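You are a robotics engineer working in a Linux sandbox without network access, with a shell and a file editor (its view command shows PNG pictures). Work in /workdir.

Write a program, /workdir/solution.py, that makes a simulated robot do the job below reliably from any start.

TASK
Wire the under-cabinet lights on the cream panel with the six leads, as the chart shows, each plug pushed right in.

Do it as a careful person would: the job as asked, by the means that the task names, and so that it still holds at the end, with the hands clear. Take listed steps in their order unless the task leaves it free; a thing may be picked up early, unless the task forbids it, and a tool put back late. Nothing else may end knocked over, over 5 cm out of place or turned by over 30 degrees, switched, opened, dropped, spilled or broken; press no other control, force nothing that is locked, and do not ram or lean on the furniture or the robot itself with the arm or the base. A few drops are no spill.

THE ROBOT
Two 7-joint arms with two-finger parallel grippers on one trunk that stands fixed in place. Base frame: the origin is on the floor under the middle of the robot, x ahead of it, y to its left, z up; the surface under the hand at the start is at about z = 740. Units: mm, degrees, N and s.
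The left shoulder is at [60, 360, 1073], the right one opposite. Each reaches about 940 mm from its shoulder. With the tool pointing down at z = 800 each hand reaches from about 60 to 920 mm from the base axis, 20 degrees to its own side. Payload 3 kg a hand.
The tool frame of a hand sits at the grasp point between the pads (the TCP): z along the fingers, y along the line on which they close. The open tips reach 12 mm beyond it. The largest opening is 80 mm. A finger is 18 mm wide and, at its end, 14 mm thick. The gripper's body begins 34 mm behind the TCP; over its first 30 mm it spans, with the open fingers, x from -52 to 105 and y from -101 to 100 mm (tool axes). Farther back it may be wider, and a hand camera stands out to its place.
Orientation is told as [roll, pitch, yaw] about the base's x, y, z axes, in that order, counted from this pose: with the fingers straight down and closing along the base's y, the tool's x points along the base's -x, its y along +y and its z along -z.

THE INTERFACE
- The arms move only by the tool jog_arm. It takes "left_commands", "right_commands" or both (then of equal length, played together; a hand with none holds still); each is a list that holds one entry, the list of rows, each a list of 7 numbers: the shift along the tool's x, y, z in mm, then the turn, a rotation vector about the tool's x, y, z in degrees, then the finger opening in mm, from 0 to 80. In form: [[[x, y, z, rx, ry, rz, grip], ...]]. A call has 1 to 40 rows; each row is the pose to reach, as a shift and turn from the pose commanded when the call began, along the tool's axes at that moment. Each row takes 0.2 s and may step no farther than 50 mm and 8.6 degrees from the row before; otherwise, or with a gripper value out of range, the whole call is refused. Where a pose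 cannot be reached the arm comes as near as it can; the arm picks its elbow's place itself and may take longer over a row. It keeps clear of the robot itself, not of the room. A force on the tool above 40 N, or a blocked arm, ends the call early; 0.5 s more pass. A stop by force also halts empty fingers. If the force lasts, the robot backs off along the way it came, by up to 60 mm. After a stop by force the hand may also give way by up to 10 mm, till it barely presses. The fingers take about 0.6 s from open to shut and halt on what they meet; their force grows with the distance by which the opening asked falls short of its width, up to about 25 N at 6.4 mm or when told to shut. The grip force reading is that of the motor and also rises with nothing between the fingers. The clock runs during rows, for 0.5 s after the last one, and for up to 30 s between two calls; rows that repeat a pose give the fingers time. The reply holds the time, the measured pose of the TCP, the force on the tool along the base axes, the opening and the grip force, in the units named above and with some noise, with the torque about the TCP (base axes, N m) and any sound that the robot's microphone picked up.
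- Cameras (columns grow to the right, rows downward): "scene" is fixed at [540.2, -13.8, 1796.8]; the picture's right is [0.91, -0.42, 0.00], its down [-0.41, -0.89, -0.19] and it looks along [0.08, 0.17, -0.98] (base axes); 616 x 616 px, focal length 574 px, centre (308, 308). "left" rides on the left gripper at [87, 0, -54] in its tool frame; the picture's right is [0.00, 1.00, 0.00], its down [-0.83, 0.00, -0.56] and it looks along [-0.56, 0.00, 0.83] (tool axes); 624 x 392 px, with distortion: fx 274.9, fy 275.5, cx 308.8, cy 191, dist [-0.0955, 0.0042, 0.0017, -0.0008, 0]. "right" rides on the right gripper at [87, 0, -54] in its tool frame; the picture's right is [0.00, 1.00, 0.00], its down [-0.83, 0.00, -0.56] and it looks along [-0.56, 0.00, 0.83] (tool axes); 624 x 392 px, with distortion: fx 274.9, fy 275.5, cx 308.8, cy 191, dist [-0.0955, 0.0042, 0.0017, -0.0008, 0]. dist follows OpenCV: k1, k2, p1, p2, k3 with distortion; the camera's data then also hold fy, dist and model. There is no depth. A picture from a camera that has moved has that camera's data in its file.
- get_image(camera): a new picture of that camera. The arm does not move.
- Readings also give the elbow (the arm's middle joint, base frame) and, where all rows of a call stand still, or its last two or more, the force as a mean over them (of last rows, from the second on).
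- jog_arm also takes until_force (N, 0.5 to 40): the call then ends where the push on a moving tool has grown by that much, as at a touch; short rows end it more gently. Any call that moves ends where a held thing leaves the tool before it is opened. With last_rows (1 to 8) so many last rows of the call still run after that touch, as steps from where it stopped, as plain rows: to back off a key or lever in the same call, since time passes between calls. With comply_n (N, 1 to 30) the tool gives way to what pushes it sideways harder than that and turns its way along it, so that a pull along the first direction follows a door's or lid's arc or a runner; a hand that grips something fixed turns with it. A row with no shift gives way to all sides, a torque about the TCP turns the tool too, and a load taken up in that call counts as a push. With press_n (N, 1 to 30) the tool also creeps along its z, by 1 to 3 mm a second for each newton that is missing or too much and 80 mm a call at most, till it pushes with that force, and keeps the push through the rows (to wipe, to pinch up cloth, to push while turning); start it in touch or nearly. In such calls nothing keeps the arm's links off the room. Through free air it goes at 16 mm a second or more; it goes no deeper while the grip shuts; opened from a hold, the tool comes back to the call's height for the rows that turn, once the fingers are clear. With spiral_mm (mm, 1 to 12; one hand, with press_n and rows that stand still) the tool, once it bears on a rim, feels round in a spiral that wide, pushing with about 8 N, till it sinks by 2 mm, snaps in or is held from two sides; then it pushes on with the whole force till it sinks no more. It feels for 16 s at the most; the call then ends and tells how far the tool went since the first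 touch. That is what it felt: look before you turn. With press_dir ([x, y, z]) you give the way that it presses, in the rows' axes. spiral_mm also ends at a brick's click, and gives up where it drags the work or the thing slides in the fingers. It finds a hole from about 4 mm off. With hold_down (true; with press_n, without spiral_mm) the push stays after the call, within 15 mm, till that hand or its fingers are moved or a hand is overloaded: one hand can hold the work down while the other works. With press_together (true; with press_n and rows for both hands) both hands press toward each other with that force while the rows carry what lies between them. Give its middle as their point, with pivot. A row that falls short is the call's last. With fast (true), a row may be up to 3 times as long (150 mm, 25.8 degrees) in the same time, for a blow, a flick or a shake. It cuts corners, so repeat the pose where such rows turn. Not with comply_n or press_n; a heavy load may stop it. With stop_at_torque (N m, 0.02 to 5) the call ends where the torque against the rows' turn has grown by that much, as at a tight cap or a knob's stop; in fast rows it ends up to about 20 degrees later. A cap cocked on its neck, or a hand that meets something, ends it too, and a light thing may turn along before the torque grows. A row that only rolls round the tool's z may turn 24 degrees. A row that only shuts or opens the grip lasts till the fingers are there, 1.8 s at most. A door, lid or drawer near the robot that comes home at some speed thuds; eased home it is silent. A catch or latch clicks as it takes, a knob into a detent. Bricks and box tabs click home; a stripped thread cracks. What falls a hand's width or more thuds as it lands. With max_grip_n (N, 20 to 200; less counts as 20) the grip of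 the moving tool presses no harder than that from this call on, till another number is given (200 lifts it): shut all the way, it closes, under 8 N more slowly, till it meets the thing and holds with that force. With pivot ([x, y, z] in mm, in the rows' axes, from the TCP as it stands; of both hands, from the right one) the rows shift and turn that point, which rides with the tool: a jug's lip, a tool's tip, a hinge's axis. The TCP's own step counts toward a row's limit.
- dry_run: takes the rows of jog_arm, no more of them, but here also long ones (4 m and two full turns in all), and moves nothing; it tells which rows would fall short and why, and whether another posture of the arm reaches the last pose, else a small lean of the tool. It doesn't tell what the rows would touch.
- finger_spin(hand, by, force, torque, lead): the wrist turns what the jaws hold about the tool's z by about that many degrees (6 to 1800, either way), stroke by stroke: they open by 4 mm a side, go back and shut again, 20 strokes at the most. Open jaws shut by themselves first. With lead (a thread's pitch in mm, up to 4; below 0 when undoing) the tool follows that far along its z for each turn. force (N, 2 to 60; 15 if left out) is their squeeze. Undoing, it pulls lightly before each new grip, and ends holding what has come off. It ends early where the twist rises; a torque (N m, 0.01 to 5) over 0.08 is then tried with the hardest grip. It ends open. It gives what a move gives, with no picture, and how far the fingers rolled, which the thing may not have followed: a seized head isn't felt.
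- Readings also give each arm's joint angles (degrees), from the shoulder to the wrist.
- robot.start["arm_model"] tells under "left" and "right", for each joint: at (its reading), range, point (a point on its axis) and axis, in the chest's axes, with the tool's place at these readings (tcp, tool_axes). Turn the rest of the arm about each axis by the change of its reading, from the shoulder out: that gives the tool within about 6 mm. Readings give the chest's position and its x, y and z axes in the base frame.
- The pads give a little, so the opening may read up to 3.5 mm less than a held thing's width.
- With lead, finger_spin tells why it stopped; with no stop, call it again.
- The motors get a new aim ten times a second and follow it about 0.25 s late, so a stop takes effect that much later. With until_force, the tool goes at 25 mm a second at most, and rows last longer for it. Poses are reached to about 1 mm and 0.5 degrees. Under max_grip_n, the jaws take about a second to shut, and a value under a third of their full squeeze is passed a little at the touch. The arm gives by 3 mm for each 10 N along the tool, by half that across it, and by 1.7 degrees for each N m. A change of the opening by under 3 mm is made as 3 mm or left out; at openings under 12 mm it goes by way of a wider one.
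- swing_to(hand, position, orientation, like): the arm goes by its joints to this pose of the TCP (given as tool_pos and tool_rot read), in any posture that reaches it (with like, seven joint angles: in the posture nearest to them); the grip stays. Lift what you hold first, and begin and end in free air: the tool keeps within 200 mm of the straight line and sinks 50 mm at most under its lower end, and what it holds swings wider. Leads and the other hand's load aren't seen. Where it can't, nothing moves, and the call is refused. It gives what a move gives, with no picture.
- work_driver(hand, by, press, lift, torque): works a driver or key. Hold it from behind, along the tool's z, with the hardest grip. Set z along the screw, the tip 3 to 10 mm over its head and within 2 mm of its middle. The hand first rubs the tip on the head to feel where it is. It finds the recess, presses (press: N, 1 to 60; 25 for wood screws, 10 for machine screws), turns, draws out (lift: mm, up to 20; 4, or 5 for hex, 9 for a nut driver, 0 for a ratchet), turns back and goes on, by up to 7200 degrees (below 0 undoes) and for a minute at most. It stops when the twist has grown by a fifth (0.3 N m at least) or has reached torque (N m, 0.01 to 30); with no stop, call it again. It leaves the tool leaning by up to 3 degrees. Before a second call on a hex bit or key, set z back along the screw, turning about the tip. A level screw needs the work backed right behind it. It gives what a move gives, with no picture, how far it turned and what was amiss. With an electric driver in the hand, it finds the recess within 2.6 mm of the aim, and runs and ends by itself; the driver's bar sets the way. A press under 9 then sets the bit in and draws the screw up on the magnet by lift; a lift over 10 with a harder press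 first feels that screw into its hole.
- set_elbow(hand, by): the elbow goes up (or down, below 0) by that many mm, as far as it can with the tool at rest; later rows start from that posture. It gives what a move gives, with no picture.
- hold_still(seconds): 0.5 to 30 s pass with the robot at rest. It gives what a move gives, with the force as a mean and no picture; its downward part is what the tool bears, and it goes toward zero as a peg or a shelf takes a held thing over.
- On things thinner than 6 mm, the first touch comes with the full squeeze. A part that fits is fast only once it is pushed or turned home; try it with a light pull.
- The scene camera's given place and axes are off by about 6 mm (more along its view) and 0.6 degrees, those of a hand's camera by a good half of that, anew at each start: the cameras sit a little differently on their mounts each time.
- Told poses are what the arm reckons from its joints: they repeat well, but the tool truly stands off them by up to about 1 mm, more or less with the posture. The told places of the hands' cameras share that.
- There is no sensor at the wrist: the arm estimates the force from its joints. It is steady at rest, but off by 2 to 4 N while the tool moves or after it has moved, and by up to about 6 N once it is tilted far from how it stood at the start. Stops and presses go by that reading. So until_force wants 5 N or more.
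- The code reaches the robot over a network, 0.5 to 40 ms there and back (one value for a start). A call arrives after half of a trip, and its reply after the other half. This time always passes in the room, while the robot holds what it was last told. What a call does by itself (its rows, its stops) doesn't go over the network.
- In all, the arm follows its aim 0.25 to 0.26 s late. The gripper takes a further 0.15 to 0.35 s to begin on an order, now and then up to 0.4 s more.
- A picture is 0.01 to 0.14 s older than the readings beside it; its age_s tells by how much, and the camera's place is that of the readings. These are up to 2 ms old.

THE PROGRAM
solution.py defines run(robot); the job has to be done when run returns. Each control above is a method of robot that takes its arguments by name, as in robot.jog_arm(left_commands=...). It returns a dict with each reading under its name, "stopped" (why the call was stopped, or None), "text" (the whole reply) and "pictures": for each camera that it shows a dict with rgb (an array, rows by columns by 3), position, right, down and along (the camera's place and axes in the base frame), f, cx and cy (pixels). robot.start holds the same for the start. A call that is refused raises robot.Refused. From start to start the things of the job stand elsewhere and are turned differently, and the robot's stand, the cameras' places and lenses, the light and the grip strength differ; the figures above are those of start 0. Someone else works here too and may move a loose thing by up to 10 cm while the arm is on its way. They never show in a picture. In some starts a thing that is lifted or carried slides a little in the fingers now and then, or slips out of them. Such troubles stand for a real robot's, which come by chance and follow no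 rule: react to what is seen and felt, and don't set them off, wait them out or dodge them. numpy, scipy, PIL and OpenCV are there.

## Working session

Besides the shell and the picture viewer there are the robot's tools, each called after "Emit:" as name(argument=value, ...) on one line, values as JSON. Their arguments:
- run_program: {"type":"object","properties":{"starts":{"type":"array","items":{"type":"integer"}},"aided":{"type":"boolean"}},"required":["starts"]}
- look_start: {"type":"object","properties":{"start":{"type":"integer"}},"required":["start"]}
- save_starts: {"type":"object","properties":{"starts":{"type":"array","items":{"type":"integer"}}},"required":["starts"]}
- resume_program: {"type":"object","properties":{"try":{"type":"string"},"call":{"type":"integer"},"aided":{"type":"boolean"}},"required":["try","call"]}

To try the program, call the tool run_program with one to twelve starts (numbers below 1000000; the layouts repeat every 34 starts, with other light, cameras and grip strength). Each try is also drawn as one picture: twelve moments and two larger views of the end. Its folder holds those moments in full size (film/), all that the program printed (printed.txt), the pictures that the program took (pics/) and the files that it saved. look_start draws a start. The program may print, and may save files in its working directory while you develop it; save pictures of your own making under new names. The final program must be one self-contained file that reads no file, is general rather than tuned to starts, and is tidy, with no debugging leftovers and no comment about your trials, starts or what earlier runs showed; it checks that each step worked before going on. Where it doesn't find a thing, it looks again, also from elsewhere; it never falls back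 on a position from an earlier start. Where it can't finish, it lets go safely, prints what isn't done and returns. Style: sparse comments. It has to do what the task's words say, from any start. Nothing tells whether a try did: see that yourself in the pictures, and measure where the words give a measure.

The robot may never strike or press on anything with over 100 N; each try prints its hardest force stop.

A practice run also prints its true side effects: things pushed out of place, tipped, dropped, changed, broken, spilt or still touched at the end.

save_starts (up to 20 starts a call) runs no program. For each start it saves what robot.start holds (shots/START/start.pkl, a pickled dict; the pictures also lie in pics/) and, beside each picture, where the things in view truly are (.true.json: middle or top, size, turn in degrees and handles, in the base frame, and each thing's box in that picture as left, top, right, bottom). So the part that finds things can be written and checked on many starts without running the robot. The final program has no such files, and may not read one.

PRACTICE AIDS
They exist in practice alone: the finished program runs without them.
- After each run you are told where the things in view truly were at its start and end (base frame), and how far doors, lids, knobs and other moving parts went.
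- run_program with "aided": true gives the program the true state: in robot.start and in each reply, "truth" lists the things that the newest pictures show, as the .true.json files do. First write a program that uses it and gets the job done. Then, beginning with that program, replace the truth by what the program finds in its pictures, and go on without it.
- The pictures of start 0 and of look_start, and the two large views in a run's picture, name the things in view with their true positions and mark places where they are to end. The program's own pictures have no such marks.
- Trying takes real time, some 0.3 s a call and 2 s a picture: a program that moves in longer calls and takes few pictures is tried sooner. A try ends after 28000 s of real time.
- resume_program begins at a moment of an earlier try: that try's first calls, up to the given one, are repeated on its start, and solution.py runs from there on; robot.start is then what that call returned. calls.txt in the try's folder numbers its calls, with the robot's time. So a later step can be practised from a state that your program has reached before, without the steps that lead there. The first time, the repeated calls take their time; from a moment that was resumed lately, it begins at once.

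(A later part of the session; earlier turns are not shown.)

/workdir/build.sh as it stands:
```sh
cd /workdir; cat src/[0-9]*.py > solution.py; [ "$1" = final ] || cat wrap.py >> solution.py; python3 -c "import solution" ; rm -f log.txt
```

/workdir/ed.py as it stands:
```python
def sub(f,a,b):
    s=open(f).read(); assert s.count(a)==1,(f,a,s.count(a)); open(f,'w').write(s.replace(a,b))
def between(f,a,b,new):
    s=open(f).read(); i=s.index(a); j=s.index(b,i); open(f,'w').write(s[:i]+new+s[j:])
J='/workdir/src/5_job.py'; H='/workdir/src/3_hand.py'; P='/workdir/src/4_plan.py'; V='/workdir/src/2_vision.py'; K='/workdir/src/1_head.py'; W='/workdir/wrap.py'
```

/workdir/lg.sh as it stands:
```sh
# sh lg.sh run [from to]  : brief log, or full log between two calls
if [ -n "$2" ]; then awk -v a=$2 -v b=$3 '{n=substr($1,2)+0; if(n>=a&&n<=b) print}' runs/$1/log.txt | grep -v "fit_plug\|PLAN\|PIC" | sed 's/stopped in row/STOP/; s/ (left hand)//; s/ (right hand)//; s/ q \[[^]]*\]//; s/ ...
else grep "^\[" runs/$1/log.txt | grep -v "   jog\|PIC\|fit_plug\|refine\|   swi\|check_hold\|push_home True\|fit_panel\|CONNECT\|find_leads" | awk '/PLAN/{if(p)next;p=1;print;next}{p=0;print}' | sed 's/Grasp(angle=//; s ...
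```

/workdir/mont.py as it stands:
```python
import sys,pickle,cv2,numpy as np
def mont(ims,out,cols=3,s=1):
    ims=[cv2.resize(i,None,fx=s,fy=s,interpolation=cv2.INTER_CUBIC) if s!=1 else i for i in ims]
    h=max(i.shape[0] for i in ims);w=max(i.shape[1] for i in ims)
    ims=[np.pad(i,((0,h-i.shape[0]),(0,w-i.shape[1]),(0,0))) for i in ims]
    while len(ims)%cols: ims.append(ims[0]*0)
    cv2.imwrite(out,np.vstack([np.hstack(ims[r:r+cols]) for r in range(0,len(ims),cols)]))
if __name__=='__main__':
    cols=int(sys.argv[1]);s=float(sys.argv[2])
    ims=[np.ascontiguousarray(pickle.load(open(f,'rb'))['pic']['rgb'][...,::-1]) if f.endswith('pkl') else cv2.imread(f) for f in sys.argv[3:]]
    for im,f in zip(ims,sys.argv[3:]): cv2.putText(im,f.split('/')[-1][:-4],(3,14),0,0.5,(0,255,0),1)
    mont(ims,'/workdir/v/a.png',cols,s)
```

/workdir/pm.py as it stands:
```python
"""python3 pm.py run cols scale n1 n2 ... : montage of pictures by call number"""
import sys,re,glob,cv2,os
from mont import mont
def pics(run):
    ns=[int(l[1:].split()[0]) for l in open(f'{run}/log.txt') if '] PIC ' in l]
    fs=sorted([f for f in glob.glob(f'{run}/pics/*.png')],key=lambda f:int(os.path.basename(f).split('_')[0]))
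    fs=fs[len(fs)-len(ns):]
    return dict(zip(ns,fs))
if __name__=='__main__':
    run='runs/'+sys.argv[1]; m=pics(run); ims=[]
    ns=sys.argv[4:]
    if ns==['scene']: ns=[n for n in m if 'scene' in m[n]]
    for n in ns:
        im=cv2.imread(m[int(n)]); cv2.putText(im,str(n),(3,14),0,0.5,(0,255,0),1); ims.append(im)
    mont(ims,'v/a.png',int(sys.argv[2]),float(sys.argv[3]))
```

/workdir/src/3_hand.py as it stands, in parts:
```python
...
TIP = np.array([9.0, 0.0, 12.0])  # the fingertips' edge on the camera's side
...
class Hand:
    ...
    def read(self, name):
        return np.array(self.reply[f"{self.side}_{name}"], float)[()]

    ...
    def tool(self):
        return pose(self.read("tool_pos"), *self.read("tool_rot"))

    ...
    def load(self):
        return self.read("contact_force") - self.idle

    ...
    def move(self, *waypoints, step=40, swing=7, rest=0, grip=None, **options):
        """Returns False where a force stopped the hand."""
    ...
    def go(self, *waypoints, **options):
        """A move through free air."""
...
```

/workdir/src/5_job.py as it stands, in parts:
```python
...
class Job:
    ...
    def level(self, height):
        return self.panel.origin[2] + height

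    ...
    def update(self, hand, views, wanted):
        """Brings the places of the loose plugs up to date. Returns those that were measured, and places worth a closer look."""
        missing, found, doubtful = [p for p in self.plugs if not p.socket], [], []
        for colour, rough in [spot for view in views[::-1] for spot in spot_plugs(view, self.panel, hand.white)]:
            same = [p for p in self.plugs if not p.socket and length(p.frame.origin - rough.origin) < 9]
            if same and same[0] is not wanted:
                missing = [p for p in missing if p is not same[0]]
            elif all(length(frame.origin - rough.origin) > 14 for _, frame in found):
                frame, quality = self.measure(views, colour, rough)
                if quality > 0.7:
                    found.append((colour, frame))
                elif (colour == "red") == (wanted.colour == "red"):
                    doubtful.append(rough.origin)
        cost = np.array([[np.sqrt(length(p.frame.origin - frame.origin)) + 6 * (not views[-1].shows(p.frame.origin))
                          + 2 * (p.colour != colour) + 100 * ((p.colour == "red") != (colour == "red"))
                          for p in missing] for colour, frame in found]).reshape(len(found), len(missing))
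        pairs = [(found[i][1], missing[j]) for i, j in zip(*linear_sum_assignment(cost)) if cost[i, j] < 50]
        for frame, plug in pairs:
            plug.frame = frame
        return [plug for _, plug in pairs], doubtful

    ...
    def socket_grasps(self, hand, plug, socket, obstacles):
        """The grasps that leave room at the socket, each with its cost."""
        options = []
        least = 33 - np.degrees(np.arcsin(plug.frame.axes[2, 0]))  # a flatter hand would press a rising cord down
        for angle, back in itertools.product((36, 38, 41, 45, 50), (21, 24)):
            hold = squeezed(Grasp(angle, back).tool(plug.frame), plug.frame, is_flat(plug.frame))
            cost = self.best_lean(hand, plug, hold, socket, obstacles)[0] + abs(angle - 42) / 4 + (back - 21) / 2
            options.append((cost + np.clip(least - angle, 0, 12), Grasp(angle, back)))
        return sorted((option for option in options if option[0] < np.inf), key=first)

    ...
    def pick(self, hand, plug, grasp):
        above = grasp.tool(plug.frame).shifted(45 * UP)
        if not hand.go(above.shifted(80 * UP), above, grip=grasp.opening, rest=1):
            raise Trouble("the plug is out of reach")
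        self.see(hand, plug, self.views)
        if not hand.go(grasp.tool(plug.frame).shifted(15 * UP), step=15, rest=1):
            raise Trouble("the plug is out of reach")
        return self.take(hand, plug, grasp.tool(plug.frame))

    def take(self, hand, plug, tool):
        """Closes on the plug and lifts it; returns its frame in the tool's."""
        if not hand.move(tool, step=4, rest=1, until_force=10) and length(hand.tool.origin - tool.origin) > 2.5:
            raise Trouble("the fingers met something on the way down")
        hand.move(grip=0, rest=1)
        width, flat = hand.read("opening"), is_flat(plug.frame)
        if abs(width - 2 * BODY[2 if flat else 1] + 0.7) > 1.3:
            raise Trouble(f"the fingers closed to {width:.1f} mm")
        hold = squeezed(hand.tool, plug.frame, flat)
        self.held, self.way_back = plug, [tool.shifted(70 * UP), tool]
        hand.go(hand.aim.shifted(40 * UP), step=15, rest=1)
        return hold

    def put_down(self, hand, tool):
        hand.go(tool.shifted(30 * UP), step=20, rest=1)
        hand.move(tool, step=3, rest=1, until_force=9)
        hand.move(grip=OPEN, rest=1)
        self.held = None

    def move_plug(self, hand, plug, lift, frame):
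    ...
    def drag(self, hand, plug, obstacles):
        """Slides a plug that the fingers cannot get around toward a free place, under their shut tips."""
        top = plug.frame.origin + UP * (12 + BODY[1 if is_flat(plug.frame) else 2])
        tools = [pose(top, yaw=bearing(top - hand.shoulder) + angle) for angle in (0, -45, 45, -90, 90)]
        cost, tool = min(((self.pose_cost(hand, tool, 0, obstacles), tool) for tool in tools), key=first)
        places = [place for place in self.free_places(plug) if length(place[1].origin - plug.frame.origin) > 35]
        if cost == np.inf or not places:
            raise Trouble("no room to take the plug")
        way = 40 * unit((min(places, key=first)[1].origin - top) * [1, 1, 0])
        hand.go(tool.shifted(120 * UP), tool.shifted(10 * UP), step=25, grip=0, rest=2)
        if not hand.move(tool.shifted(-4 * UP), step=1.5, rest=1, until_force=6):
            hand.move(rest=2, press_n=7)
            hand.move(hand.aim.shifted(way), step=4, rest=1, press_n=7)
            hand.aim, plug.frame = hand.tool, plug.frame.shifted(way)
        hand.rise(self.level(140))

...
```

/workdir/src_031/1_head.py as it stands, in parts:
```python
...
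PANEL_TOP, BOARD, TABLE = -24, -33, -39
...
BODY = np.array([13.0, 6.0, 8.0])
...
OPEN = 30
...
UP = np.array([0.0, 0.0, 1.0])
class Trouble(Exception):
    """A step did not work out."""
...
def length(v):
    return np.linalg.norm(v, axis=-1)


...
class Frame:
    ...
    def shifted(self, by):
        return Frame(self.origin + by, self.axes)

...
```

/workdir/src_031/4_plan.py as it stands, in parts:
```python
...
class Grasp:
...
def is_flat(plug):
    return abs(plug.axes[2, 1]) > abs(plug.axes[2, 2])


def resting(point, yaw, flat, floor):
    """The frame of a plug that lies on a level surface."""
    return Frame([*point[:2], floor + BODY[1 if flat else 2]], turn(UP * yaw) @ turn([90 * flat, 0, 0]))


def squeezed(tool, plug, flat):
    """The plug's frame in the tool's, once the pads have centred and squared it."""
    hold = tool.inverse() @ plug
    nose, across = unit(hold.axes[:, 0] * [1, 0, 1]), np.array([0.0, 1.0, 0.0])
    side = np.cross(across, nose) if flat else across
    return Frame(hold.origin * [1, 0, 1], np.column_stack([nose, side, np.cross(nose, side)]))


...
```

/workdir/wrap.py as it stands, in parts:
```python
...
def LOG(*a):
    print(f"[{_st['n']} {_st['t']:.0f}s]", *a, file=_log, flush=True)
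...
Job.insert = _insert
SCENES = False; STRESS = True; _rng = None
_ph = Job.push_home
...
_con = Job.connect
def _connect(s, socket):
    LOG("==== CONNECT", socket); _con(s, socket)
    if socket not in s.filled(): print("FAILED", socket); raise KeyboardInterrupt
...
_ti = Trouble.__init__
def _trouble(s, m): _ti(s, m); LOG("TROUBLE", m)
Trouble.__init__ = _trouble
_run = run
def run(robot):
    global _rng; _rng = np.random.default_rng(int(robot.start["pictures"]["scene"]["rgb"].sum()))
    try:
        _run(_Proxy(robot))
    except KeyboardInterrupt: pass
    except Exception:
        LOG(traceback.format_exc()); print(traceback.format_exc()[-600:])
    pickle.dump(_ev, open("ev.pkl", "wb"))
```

```bash
cd /workdir && W=170 sh lg.sh 031_start28 166 171;  W=170 sh lg.sh 031_start28 206 212; python3 - <<'E'
import cv2
from pm import pics
from mont import mont
a=pics('runs/031_start28'); b=pics('runs/033_start101')
ims=[cv2.imread(f) for f in (a[168],a[166],b[165],b[167])]
mont(ims,'v/a.png',2,1.0)
E
python3 - <<'E'
import pickle
ev=pickle.load(open('/workdir/runs/031_start28/ev.pkl','rb'))
for e in ev:
    if e[0]=='pic' and e[1] in (168,): print([(t['name'],t['centre'],t.get('tilt')) for t in e[4]])
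E
```

```text
[166 260s] refine white [ 685. -225.2 753.5] yaw -112.9 el 0.0 roll -0.0 q 0.82 (0.1)
[166 260s] refine white [ 684.9 -225.2 753.6] yaw -112.8 el -3.8 roll 108.9 q 0.57 (0.1)
[166 260s] locate right [ 685. -225.2 753.5] yaw -112.9 el 0.0 roll -0.0 (0.5)
[166 260s] plan_move 16.1 [ 634.8 -165.8 753.5] yaw -148.0 el 0.0 roll -0.0 Grasp(angle=90, back=15, skew=0, flip=False) (0.4)
[167 263s] jog r 11 [685.8, -223.1, 806.7] [0.0, -0.2, 67.1] F [0.5, -0.9, -0.1] o 30.0 
[168 263s] refine white [ 684.9 -225. 753.5] yaw -113.6 el 0.0 roll -0.0 q 0.96 (0.1)
[169 265s] jog r 4 [685.9, -223.2, 776.7] [0.0, -0.2, 66.6] F [-0.1, 0.1, 1.0] o 30.0 
[170 266s] jog r 5 {'until_force': 10} [686.2, -223.5, 765.4] [-0.4, -0.3, 66.5] F [0.3, 1.0, 0.8] o 30.0 STOP 5: the force on the tool changed by as much as was asked; t
[170 266s] TROUBLE the fingers met something on the way down
[171 267s] jog r 2 [686.2, -223.6, 765.4] [-0.3, -0.3, 66.5] F [0.3, 0.9, 0.7] o 30.0 
[206 306s] refine white [ 685.4 -225.7 753.5] yaw -114.3 el 0.0 roll -0.0 q 0.83 (0.1)
[206 306s] refine white [ 684.6 -224.9 755.4] yaw -113.2 el -1.8 roll 111.0 q 1.06 (0.0)
[206 306s] locate right [ 685.4 -225.7 753.5] yaw -114.3 el 0.0 roll -0.0 (1.6)
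[206 306s] plan_move 16.4 [ 634.8 -165.8 753.5] yaw -148.0 el 0.0 roll -0.0 Grasp(angle=90, back=15, skew=0, flip=False) (0.4)
[207 310s] jog r 10 [686.8, -225.1, 806.2] [-0.6, -0.1, 65.9] F [0.3, 0.6, -1.1] o 30.0 
[208 310s] refine white [ 684.4 -225.4 755.2] yaw -113.2 el -1.4 roll -1.2 q 1.08 (0.2)
[209 311s] jog r 3 [686.2, -225.2, 778.5] [-0.7, -1.5, 66.7] F [-0.7, 0.4, 1.4] o 30.0 
[210 313s] jog r 5 {'until_force': 10} [685.7, -225.3, 765.1] [-0.9, -1.5, 66.7] F [-3.4, 0.4, 6.5] o 29.6 
[211 314s] jog r 2 [685.9, -224.9, 763.9] [-0.4, -1.5, 66.7] F [-0.2, 0.6, 4.3] o 11.2 
[212 316s] jog r 4 [685.8, -225.0, 803.7] [-0.4, -1.5, 66.6] F [0.0, 0.9, -0.9] o 11.2 
[('red supply lead', [570.0, 345.0, 749.0], None), ('red supply plug', [570.0, 511.0, 754.0], 90), ('red supply plug', [570.0, 179.0, 754.0], 90), ('red supply lead', [622.0, 345.0, 749.0], None), ('red supply plug', [622.0, 511.0, 754.0], 90), ('red supply plug', [622.0, 179.0, 754.0], 90), ('grey sensor lead', [674.0, 345.0, 749.0], None), ('grey sensor plug', [674.0, 513.0, 754.0], 90), ('grey sensor plug', [674.0, 177.0, 754.0], 90), ('white lamp lead', [570.0, -85.0, 749.0], None), ('white lamp plug', [570.0, 80.0, 754.0], 90), ('white lamp plug', [570.0, -251.0, 754.0], 90), ('white lamp lead', [828.0, -12.0, 876.0], None), ('white lamp plug', [817.0, 56.0, 791.0], 1), ('white lamp plug', [816.0, -55.0, 791.0], 3), ('white lamp lead', [761.0, -89.0, 787.0], None)]
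```

View /workdir/v/a.png

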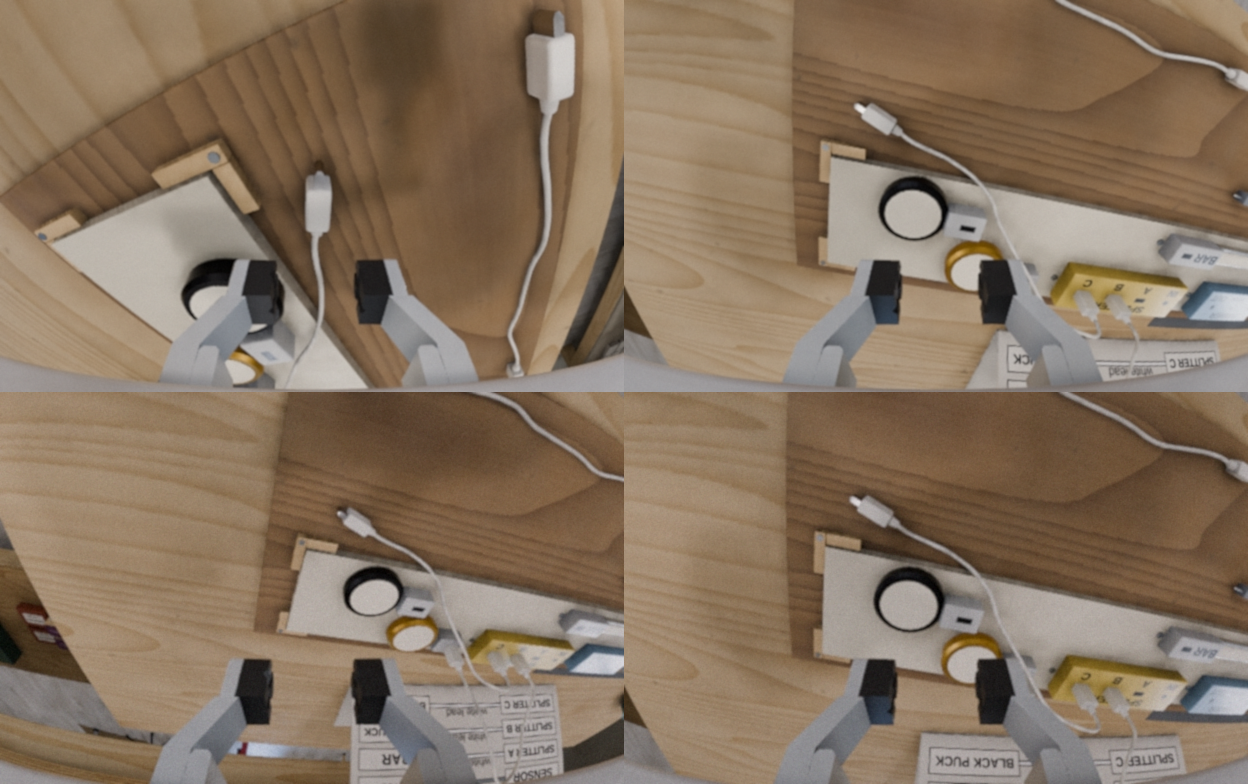

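```bash
cd /workdir && grep "^\[\(167\|177\|192\) " runs/033_start101/log.txt | grep fit_plug | cut -c1-120 | head -12; python3 - <<'E'
import re,glob,numpy as np
A=[]
for f in glob.glob('/workdir/runs/03[13]_*/log.txt'):
    prev=[]
    for l in open(f):
        if ' fit_plug ' in l: prev.append(float(re.search(r' q (\S+)',l)[1]))
        elif ' refine ' in l:
            if len(prev)>=2: A.append((prev[-2],prev[-1],float(re.search(r' q (\S+)',l)[1])))
            prev=[]
        else: prev=[]
A=np.array(A); u=A[A[:,2]==A[:,1]]
print(len(A),len(u),'rest used with rest q<0.7:',(u[:,1]<=0.7).sum(),'of which free q>0.7:',((u[:,1]<=0.7)&(u[:,0]>0.7)).sum())
E
```

```text
[167 268s] fit_plug [165, 167] white [ 685.4 -224.   757.1] yaw -111.6 el 0.4 roll -1.6 q 0.66 (0.0)
[167 268s] fit_plug [165, 167] white [ 686.2 -224.1  754.4] yaw -111.4 el 0.0 roll -0.0 q 0.63 (0.0)
[167 268s] fit_plug [165, 167] white [ 686.5 -224.4  754.3] yaw -111.2 el -4.2 roll 109.4 q 0.51 (0.0)
[167 268s] fit_plug [165, 167] white [ 686.8 -224.5  752.4] yaw -113.3 el 0.0 roll 90.0 q 0.27 (0.0)
[167 268s] fit_plug [165, 167] white [ 685.4 -224.   757.2] yaw -111.3 el 0.4 roll -1.2 q 0.50 (0.0)
[167 268s] fit_plug [165, 167] white [ 686.  -224.   755.6] yaw -111.6 el -2.9 roll 107.1 q 0.60 (0.0)
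[177 277s] fit_plug [175, 177] white [ 685.8 -223.6  756.8] yaw -111.2 el -0.4 roll -5.4 q 0.84 (0.0)
[177 277s] fit_plug [175, 177] white [ 687.1 -224.6  754.4] yaw -111.7 el 0.0 roll -0.0 q 0.61 (0.1)
[177 277s] fit_plug [175, 177] white [ 685.9 -223.9  756.9] yaw -112.8 el 1.7 roll 106.7 q 0.34 (0.0)
[177 277s] fit_plug [175, 177] white [ 685.8 -223.6  756.9] yaw -111.3 el -0.6 roll -4.8 q 0.70 (0.0)
[177 277s] fit_plug [175, 177] white [ 687.1 -224.6  754.4] yaw -111.7 el 0.0 roll -0.0 q 0.61 (0.0)
[177 277s] fit_plug [175, 177] white [ 686.2 -223.9  756.6] yaw -112.0 el 1.2 roll 107.1 q 0.19 (0.0)
1214 814 rest used with rest q<0.7: 104 of which free q>0.7: 49
```

```bash
cd /workdir && python3 - <<'E'
import re,glob,pickle,numpy as np
T=[];F=[]
for d in glob.glob('/workdir/runs/03[13]_*')+glob.glob('/workdir/runs/025_*'):
    ev=pickle.load(open(d+'/ev.pkl','rb')); pics={e[1]:e for e in ev if e[0]=='pic' and e[4]}
    R=[l for l in open(d+'/log.txt') if ' refine ' in l or ' jog ' in l]
    i=0
    while i<len(R)-1:
        if ' refine ' in R[i] and ' refine ' in R[i+1]:
            n=int(R[i][1:].split()[0]); c=[]
            for l in R[i:i+2]:
                p=np.array([float(x) for x in re.search(r'\w \[(.*?)\]',l)[1].split()]); c.append((float(re.search(r' q (\S+)',l)[1]),p))
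            q,p=max(c,key=lambda x:x[0]); P=np.array([t['centre'] for t in pics[n][4] if 'plug' in t['name']])
            dist=np.linalg.norm(P-p,axis=1).min()
            (T if dist<8 or (p[1]<-100 and p[0]<700 and p[2]<762 and 'white' in R[i]) else F).append((q,d[-12:],n,p.round(0).tolist(),R[i].split()[3]))
            i+=2
        else: i+=1
print(len(T),np.percentile([t[0] for t in T],[0,1,2,5,10,50]).round(2))
print(len(F)); 
for f in sorted(F,reverse=True)[:14]: print(f)
for f in sorted(T)[:14]: print('T',f)
E
```

```text
728 [0.36 0.55 0.58 0.61 0.67 1.06]
70
(1.2, '033_start102', 36, [674.0, 79.0, 754.0], 'white')
(1.2, '/031_start20', 36, [674.0, 80.0, 753.0], 'white')
(1.19, '/031_start27', 38, [675.0, 129.0, 754.0], 'white')
(1.18, '033_start111', 38, [675.0, 129.0, 754.0], 'white')
(1.18, '033_start106', 38, [674.0, 131.0, 754.0], 'white')
(1.18, '/031_start25', 38, [673.0, 131.0, 753.0], 'white')
(1.18, '/025_start15', 36, [673.0, 79.0, 754.0], 'white')
(1.18, '/025_start14', 36, [675.0, 80.0, 753.0], 'white')
(1.17, 's/025_start5', 36, [674.0, 79.0, 754.0], 'white')
(1.17, 's/025_start1', 36, [675.0, 80.0, 754.0], 'white')
(1.17, '/031_start31', 36, [674.0, 81.0, 753.0], 'white')
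(1.17, '/031_start28', 36, [674.0, 80.0, 754.0], 'white')
(1.17, '/025_start23', 36, [674.0, 79.0, 754.0], 'white')
(1.17, '/025_start19', 36, [674.0, 80.0, 754.0], 'white')
T (0.36, '033_start101', 172, [684.0, -224.0, 759.0], 'white')
T (0.38, '033_start101', 172, [684.0, -224.0, 759.0], 'white')
T (0.43, '/025_start21', 91, [688.0, -166.0, 757.0], 'white')
T (0.44, '033_start101', 182, [687.0, -224.0, 756.0], 'white')
T (0.45, '/025_start21', 91, [688.0, -167.0, 758.0], 'white')
T (0.54, '033_start109', 516, [680.0, 179.0, 755.0], 'grey')
T (0.55, '033_start110', 613, [681.0, 158.0, 754.0], 'grey')
T (0.55, '033_start110', 613, [681.0, 158.0, 754.0], 'grey')
T (0.56, '/025_start20', 500, [679.0, 169.0, 755.0], 'grey')
T (0.56, '/025_start20', 505, [679.0, 169.0, 754.0], 'grey')
T (0.57, '/025_start20', 505, [680.0, 168.0, 753.0], 'grey')
T (0.57, '033_start101', 604, [678.0, 164.0, 755.0], 'grey')
T (0.57, '033_start101', 604, [678.0, 164.0, 755.0], 'grey')
T (0.58, '/025_start20', 500, [679.0, 169.0, 755.0], 'grey')
```

```bash
cd /workdir && python3 - <<'E'
import re,glob,pickle,numpy as np
F=[];L=[]
for d in glob.glob('/workdir/runs/03[13]_*')+glob.glob('/workdir/runs/025_*'):
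    ev=pickle.load(open(d+'/ev.pkl','rb')); pics={e[1]:e for e in ev if e[0]=='pic' and e[4]}
    R=[l for l in open(d+'/log.txt') if ' refine ' in l or ' jog ' in l]
    i=0
    while i<len(R)-1:
        if ' refine ' in R[i] and ' refine ' in R[i+1]:
            n=int(R[i][1:].split()[0]); c=[]
            for l in R[i:i+2]:
                p=np.array([float(x) for x in re.search(r'\w \[(.*?)\]',l)[1].split()]); c.append((float(re.search(r' q (\S+)',l)[1]),p))
            q,p=max(c,key=lambda x:x[0]); P=np.array([t['centre'] for t in pics[n][4] if 'plug' in t['name']])
            dist=np.linalg.norm(P-p,axis=1).min()
            if dist>=8 and not (p[0]<700 and p[2]<762 and 'white' in R[i] and p[1]<140): F.append((q,d[-12:],n,p.round(0).tolist(),R[i].split()[3]))
            elif q<0.7: L.append((R[i].split()[3],d[-12:],n,q,p.round(0).tolist()))
            i+=2
        else: i+=1
print(len(F)); 
for f in sorted(F,reverse=True)[:10]: print(f)
import collections
print(collections.Counter((l[0],l[1]) for l in L))
E
grep -c "" /dev/null; for r in runs/033_*; do grep -c "PIC" $r/log.txt; done | tr '\n' ' '
```

```text
26
(0.27, '/025_start16', 208, [899.0, 25.0, 750.0], 'grey')
(0.1, 's/025_start5', 207, [853.0, -65.0, 756.0], 'grey')
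(0.07, 's/025_start7', 207, [856.0, -56.0, 752.0], 'grey')
(0.07, 's/025_start1', 203, [857.0, -58.0, 755.0], 'grey')
(0.07, '033_start105', 251, [855.0, -58.0, 752.0], 'grey')
(0.07, '033_start104', 251, [864.0, -64.0, 751.0], 'grey')
(0.07, '033_start103', 267, [856.0, -60.0, 753.0], 'grey')
(0.07, '033_start102', 256, [859.0, -60.0, 752.0], 'grey')
(0.07, '/031_start32', 258, [856.0, -64.0, 753.0], 'grey')
(0.07, '/031_start31', 257, [858.0, -60.0, 756.0], 'grey')
Counter({('white', '033_start101'): 11, ('grey', '/025_start20'): 10, ('grey', '033_start101'): 6, ('grey', '033_start110'): 6, ('grey', '/031_start28'): 6, ('grey', '033_start109'): 6, ('grey', '033_start102'): 4, ('grey', '033_start103'): 4, ('grey', '/031_start27'): 4, ('red', '033_start106'): 4, ('white', '/025_start21'): 3, ('red', '033_start108'): 2, ('red', '033_start111'): 2, ('grey', '/031_start20'): 2, ('grey', '033_start100'): 2, ('white', '/031_start25'): 2, ('red', '/031_start28'): 2, ('grey', '033_start106'): 2, ('white', '/025_start15'): 2, ('grey', '/025_start21'): 2, ('grey', '/025_start14'): 2, ('grey', 's/025_start5'): 2, ('red', '/025_start19'): 2, ('white', '/025_start20'): 2, ('red', '/031_start27'): 1, ('red', '/031_start29'): 1, ('grey', '/025_start19'): 1})
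0
100 121 112 112 101 101 107 101 100 107 127 109 
```

```bash
cd /workdir && grep -l "" runs/*/log.txt | wc -l; grep -B3 -A1 "held thing" runs/*/log.txt | grep -v "fit_\|PIC" | grep "held thing" | sed 's/ q \[[^]]*\]//' | awk '{print}' | cut -c1-150 | grep -v " o [789]\.\| o 2[0-9]" | head; echo; grep -h "TROUBLE" runs/*/log.txt | sed 's/.*TROUBLE//; s/[0-9.]\+/N/g' | sort | uniq -c
```

```text
76
runs/022_start11/log.txt:[69 113s]    jog l 15  [663.8, 66.8, 858.2] [0.0, -5.3, -85.7] F [0.2, 0.0, 0.7] o 0.0 stopped in row 10 (left hand): the hel
runs/031_start15/log.txt:[159 245s]    jog r 3  [816.6, -57.9, 818.9] [0.4, -45.7, 89.6] F [-5.0, -5.4, 3.2] o 6.7 stopped in row 2 (right hand): the 

     15  a white plug was not found
     52  no room to take the plug
      1  the fingers closed to N mm
      6  the fingers met something on the way down
      2  the left hand was stopped on its way
      8  the plug did not go in
      9  the plug did not snap in
      9  the plug has shifted between the fingers
     27  the plug is no longer where it was
      1  the plug is out of reach
      1  the socket is out of reach
      1  the sockets were not recognised
```

```bash
cd /workdir && W=150 sh lg.sh 022_start11 63 73; grep -l "has shifted\|no longer" runs/02[2-9]*/log.txt runs/03*/log.txt; grep -B12 "no longer" runs/031_start30/log.txt | grep "locate\|fit_plug\|TROUBLE" | cut -c1-130; grep -A30 "no longer" runs/031_start30/log.txt | grep "locate" | head -2 | cut -c1-120
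```

```text
[63 105s] refine white [622. 79.7 753.2] yaw 89.5 el 0.0 roll -0.0 q 1.03 (0.1)
[64 106s] jog l 3 [623.6, 72.1, 777.5] [0.0, 49.0, -78.5] F [0.0, -2.0, -1.2] o 33.3 
[65 108s] jog l 5 {'until_force': 10} [624.0, 72.5, 763.0] [0.1, 49.0, -78.5] F [0.3, -0.9, 1.0] o 33.3 
[66 109s] jog l 2 [624.0, 72.5, 763.1] [0.1, 49.0, -78.5] F [0.3, -0.9, 1.2] o 11.4 
[67 110s] jog l 4 [623.6, 71.9, 803.7] [0.1, 49.0, -78.5] F [-0.3, 1.0, -0.7] o 11.4 
[67 110s] INSERT SPLITTER B lean 90 2.4
[68 110s] check_hold [-2.5 -0. 12.1] ang 41.0 -> [ 0.8 -0.2 -0. ] (0.1)
[69 113s] jog l 15 [663.8, 66.8, 858.2] [0.0, -5.3, -85.7] F [0.2, 0.0, 0.7] o 0.0 STOP 10: the held thing left the tool; the commanded pose is now th
[69 113s] TROUBLE the left hand was stopped on its way
[71 115s] jog l 2 [664.3, 66.6, 857.9] [0.0, -5.3, -85.7] F [0.5, 0.5, -0.5] o 30.0 
[72 116s] jog l 2 [663.1, 67.5, 918.5] [0.0, -5.3, -85.7] F [-2.8, -0.8, -0.7] o 30.0 
[73 116s] jog l 1 [663.9, 67.2, 919.5] [0.0, -5.3, -85.7] F [-2.7, -1.1, 0.4] o 30.0 
runs/022_start10/log.txt
runs/022_start11/log.txt
runs/022_start12/log.txt
runs/022_start13/log.txt
runs/022_start14/log.txt
runs/022_start6/log.txt
runs/031_start30/log.txt
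[347 544s] fit_plug [345, 347] red [638.1 130.3 753.3] yaw 165.4 el -16.5 roll -22.4 q 1.06 (0.0)
[347 544s] fit_plug [345, 347] red [638.3 130.4 753.6] yaw 164.5 el -13.3 roll 90.0 q 1.15 (0.0)
[347 544s] locate left [638.3 130.4 753.6] yaw 164.5 el -13.3 roll 90.0 (0.4)
[349 546s] fit_plug [345, 347, 349] red [637.7 131.2 754.8] yaw 165.1 el -15.9 roll 92.5 q 0.28 (0.1)
[349 546s] TROUBLE the plug is no longer where it was
[355 552s] locate left [636.8 131.6 757.2] yaw 164.8 el -10.8 roll 87.9 (0.4)
```

```bash
cd /workdir && python3 - <<'E'
from ed import *
sub(J,'''            if same and same[0] is not wanted:
''','''            if same and length(same[0].frame.origin - wanted.frame.origin) > 60:
''')
sub(J,'if quality > 0.7:','if quality > 0.55:')
sub(J,'''        if not hand.go(grasp.tool(plug.frame).shifted(15 * UP), step=15, rest=1):''','''        if not hand.go(grasp.tool(plug.frame).shifted(15 * UP), step=15, grip=grasp.opening - 19 + width(plug.frame), rest=1):''')
sub(J,'''        width, flat = hand.read("opening"), is_flat(plug.frame)
        if abs(width - 2 * BODY[2 if flat else 1] + 0.7) > 1.3:
            raise Trouble(f"the fingers closed to {width:.1f} mm")
        hold = squeezed(hand.tool, plug.frame, flat)
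''','''        if abs(hand.read("opening") + 0.7 - width(plug.frame)) > 1.3:
            raise Trouble(f"the fingers closed to {hand.read('opening'):.1f} mm")
        hold = squeezed(hand.tool, plug.frame)
''')
sub(J,'squeezed(Grasp(angle, back).tool(plug.frame), plug.frame, is_flat(plug.frame))','squeezed(Grasp(angle, back).tool(plug.frame), plug.frame)')
sub(P,'def squeezed(tool, plug, flat):','def squeezed(tool, plug):')
sub(P,'side = np.cross(across, nose) if flat else across','side = np.cross(across, nose) if is_flat(plug) else across')
sub(P,'''def resting(point''','''def width(plug):
    return 2 * BODY[2 if is_flat(plug) else 1]


def resting(point''')
sub(J,'''        hand.move(grip=OPEN, rest=1)
        self.held = None
''','''        hand.move(grip=hand.read("opening") + 12, rest=1)
        self.held = None
''')
sub(J,'''        top = plug.frame.origin + UP * (12 + BODY[1 if is_flat(plug.frame) else 2])
''','''        top = np.array([*plug.frame.origin[:2], self.level(BOARD) + TIP[2] + 2 * BODY[1 if is_flat(plug.frame) else 2]])
''')
sub(J,'''tool.shifted(10 * UP), step=25, grip=0, rest=2)
        if not hand.move(tool.shifted(-4 * UP)''','''tool.shifted(15 * UP), step=25, grip=0, rest=2)
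        if not hand.move(tool.shifted(-7 * UP)''')
sub(W,'''SCENES = False; STRESS = True''','''DROPS = 3; _drops = None
_si = Job.sight
def _sight(s, hand, seat):
    _st["k"] = _st.get("k", 0) + 1
    if _st["k"] in _drops:
        f = _rng.uniform(0.3, 1.2); goal = seat.shifted(75 * UP)
        hand.go(Frame(hand.aim.origin + min(f, 1) * (goal.origin - hand.aim.origin) - UP * max(0, f - 1) * 200, goal.axes), step=20)
        hand.move(grip=30, rest=1); hand.move(grip=0, rest=3); LOG("DROP", f"{f:.2f}", hand.tool.origin)
        s.robot.get_image(camera="scene")
        raise Trouble("dropped")
    return _si(s, hand, seat)
Job.sight = _sight
SCENES = False; STRESS = False''')
sub(W,'''    global _rng; _rng = np.random.default_rng(int(robot.start["pictures"]["scene"]["rgb"].sum()))''','''    global _rng, _drops; _rng = np.random.default_rng(int(robot.start["pictures"]["scene"]["rgb"].sum()))
    _drops = set(_rng.choice(np.arange(1, 14), DROPS, replace=False))''')
sub(W,'''    LOG("==== CONNECT", socket); _con(s, socket)''','''    LOG("==== CONNECT", socket); _st["lost"] = 0; _con(s, socket)''')
sub(W,'''def _trouble(s, m): _ti(s, m); LOG("TROUBLE", m)''','''def _trouble(s, m):
    _ti(s, m); LOG("TROUBLE", m); _st["lost"] = _st.get("lost", 0) + ("not found" in m)
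    if DROPS and _st["lost"] > 2: print("FAILED: lost"); raise KeyboardInterrupt''')
E
sh build.sh
```

```text
(no output)
```

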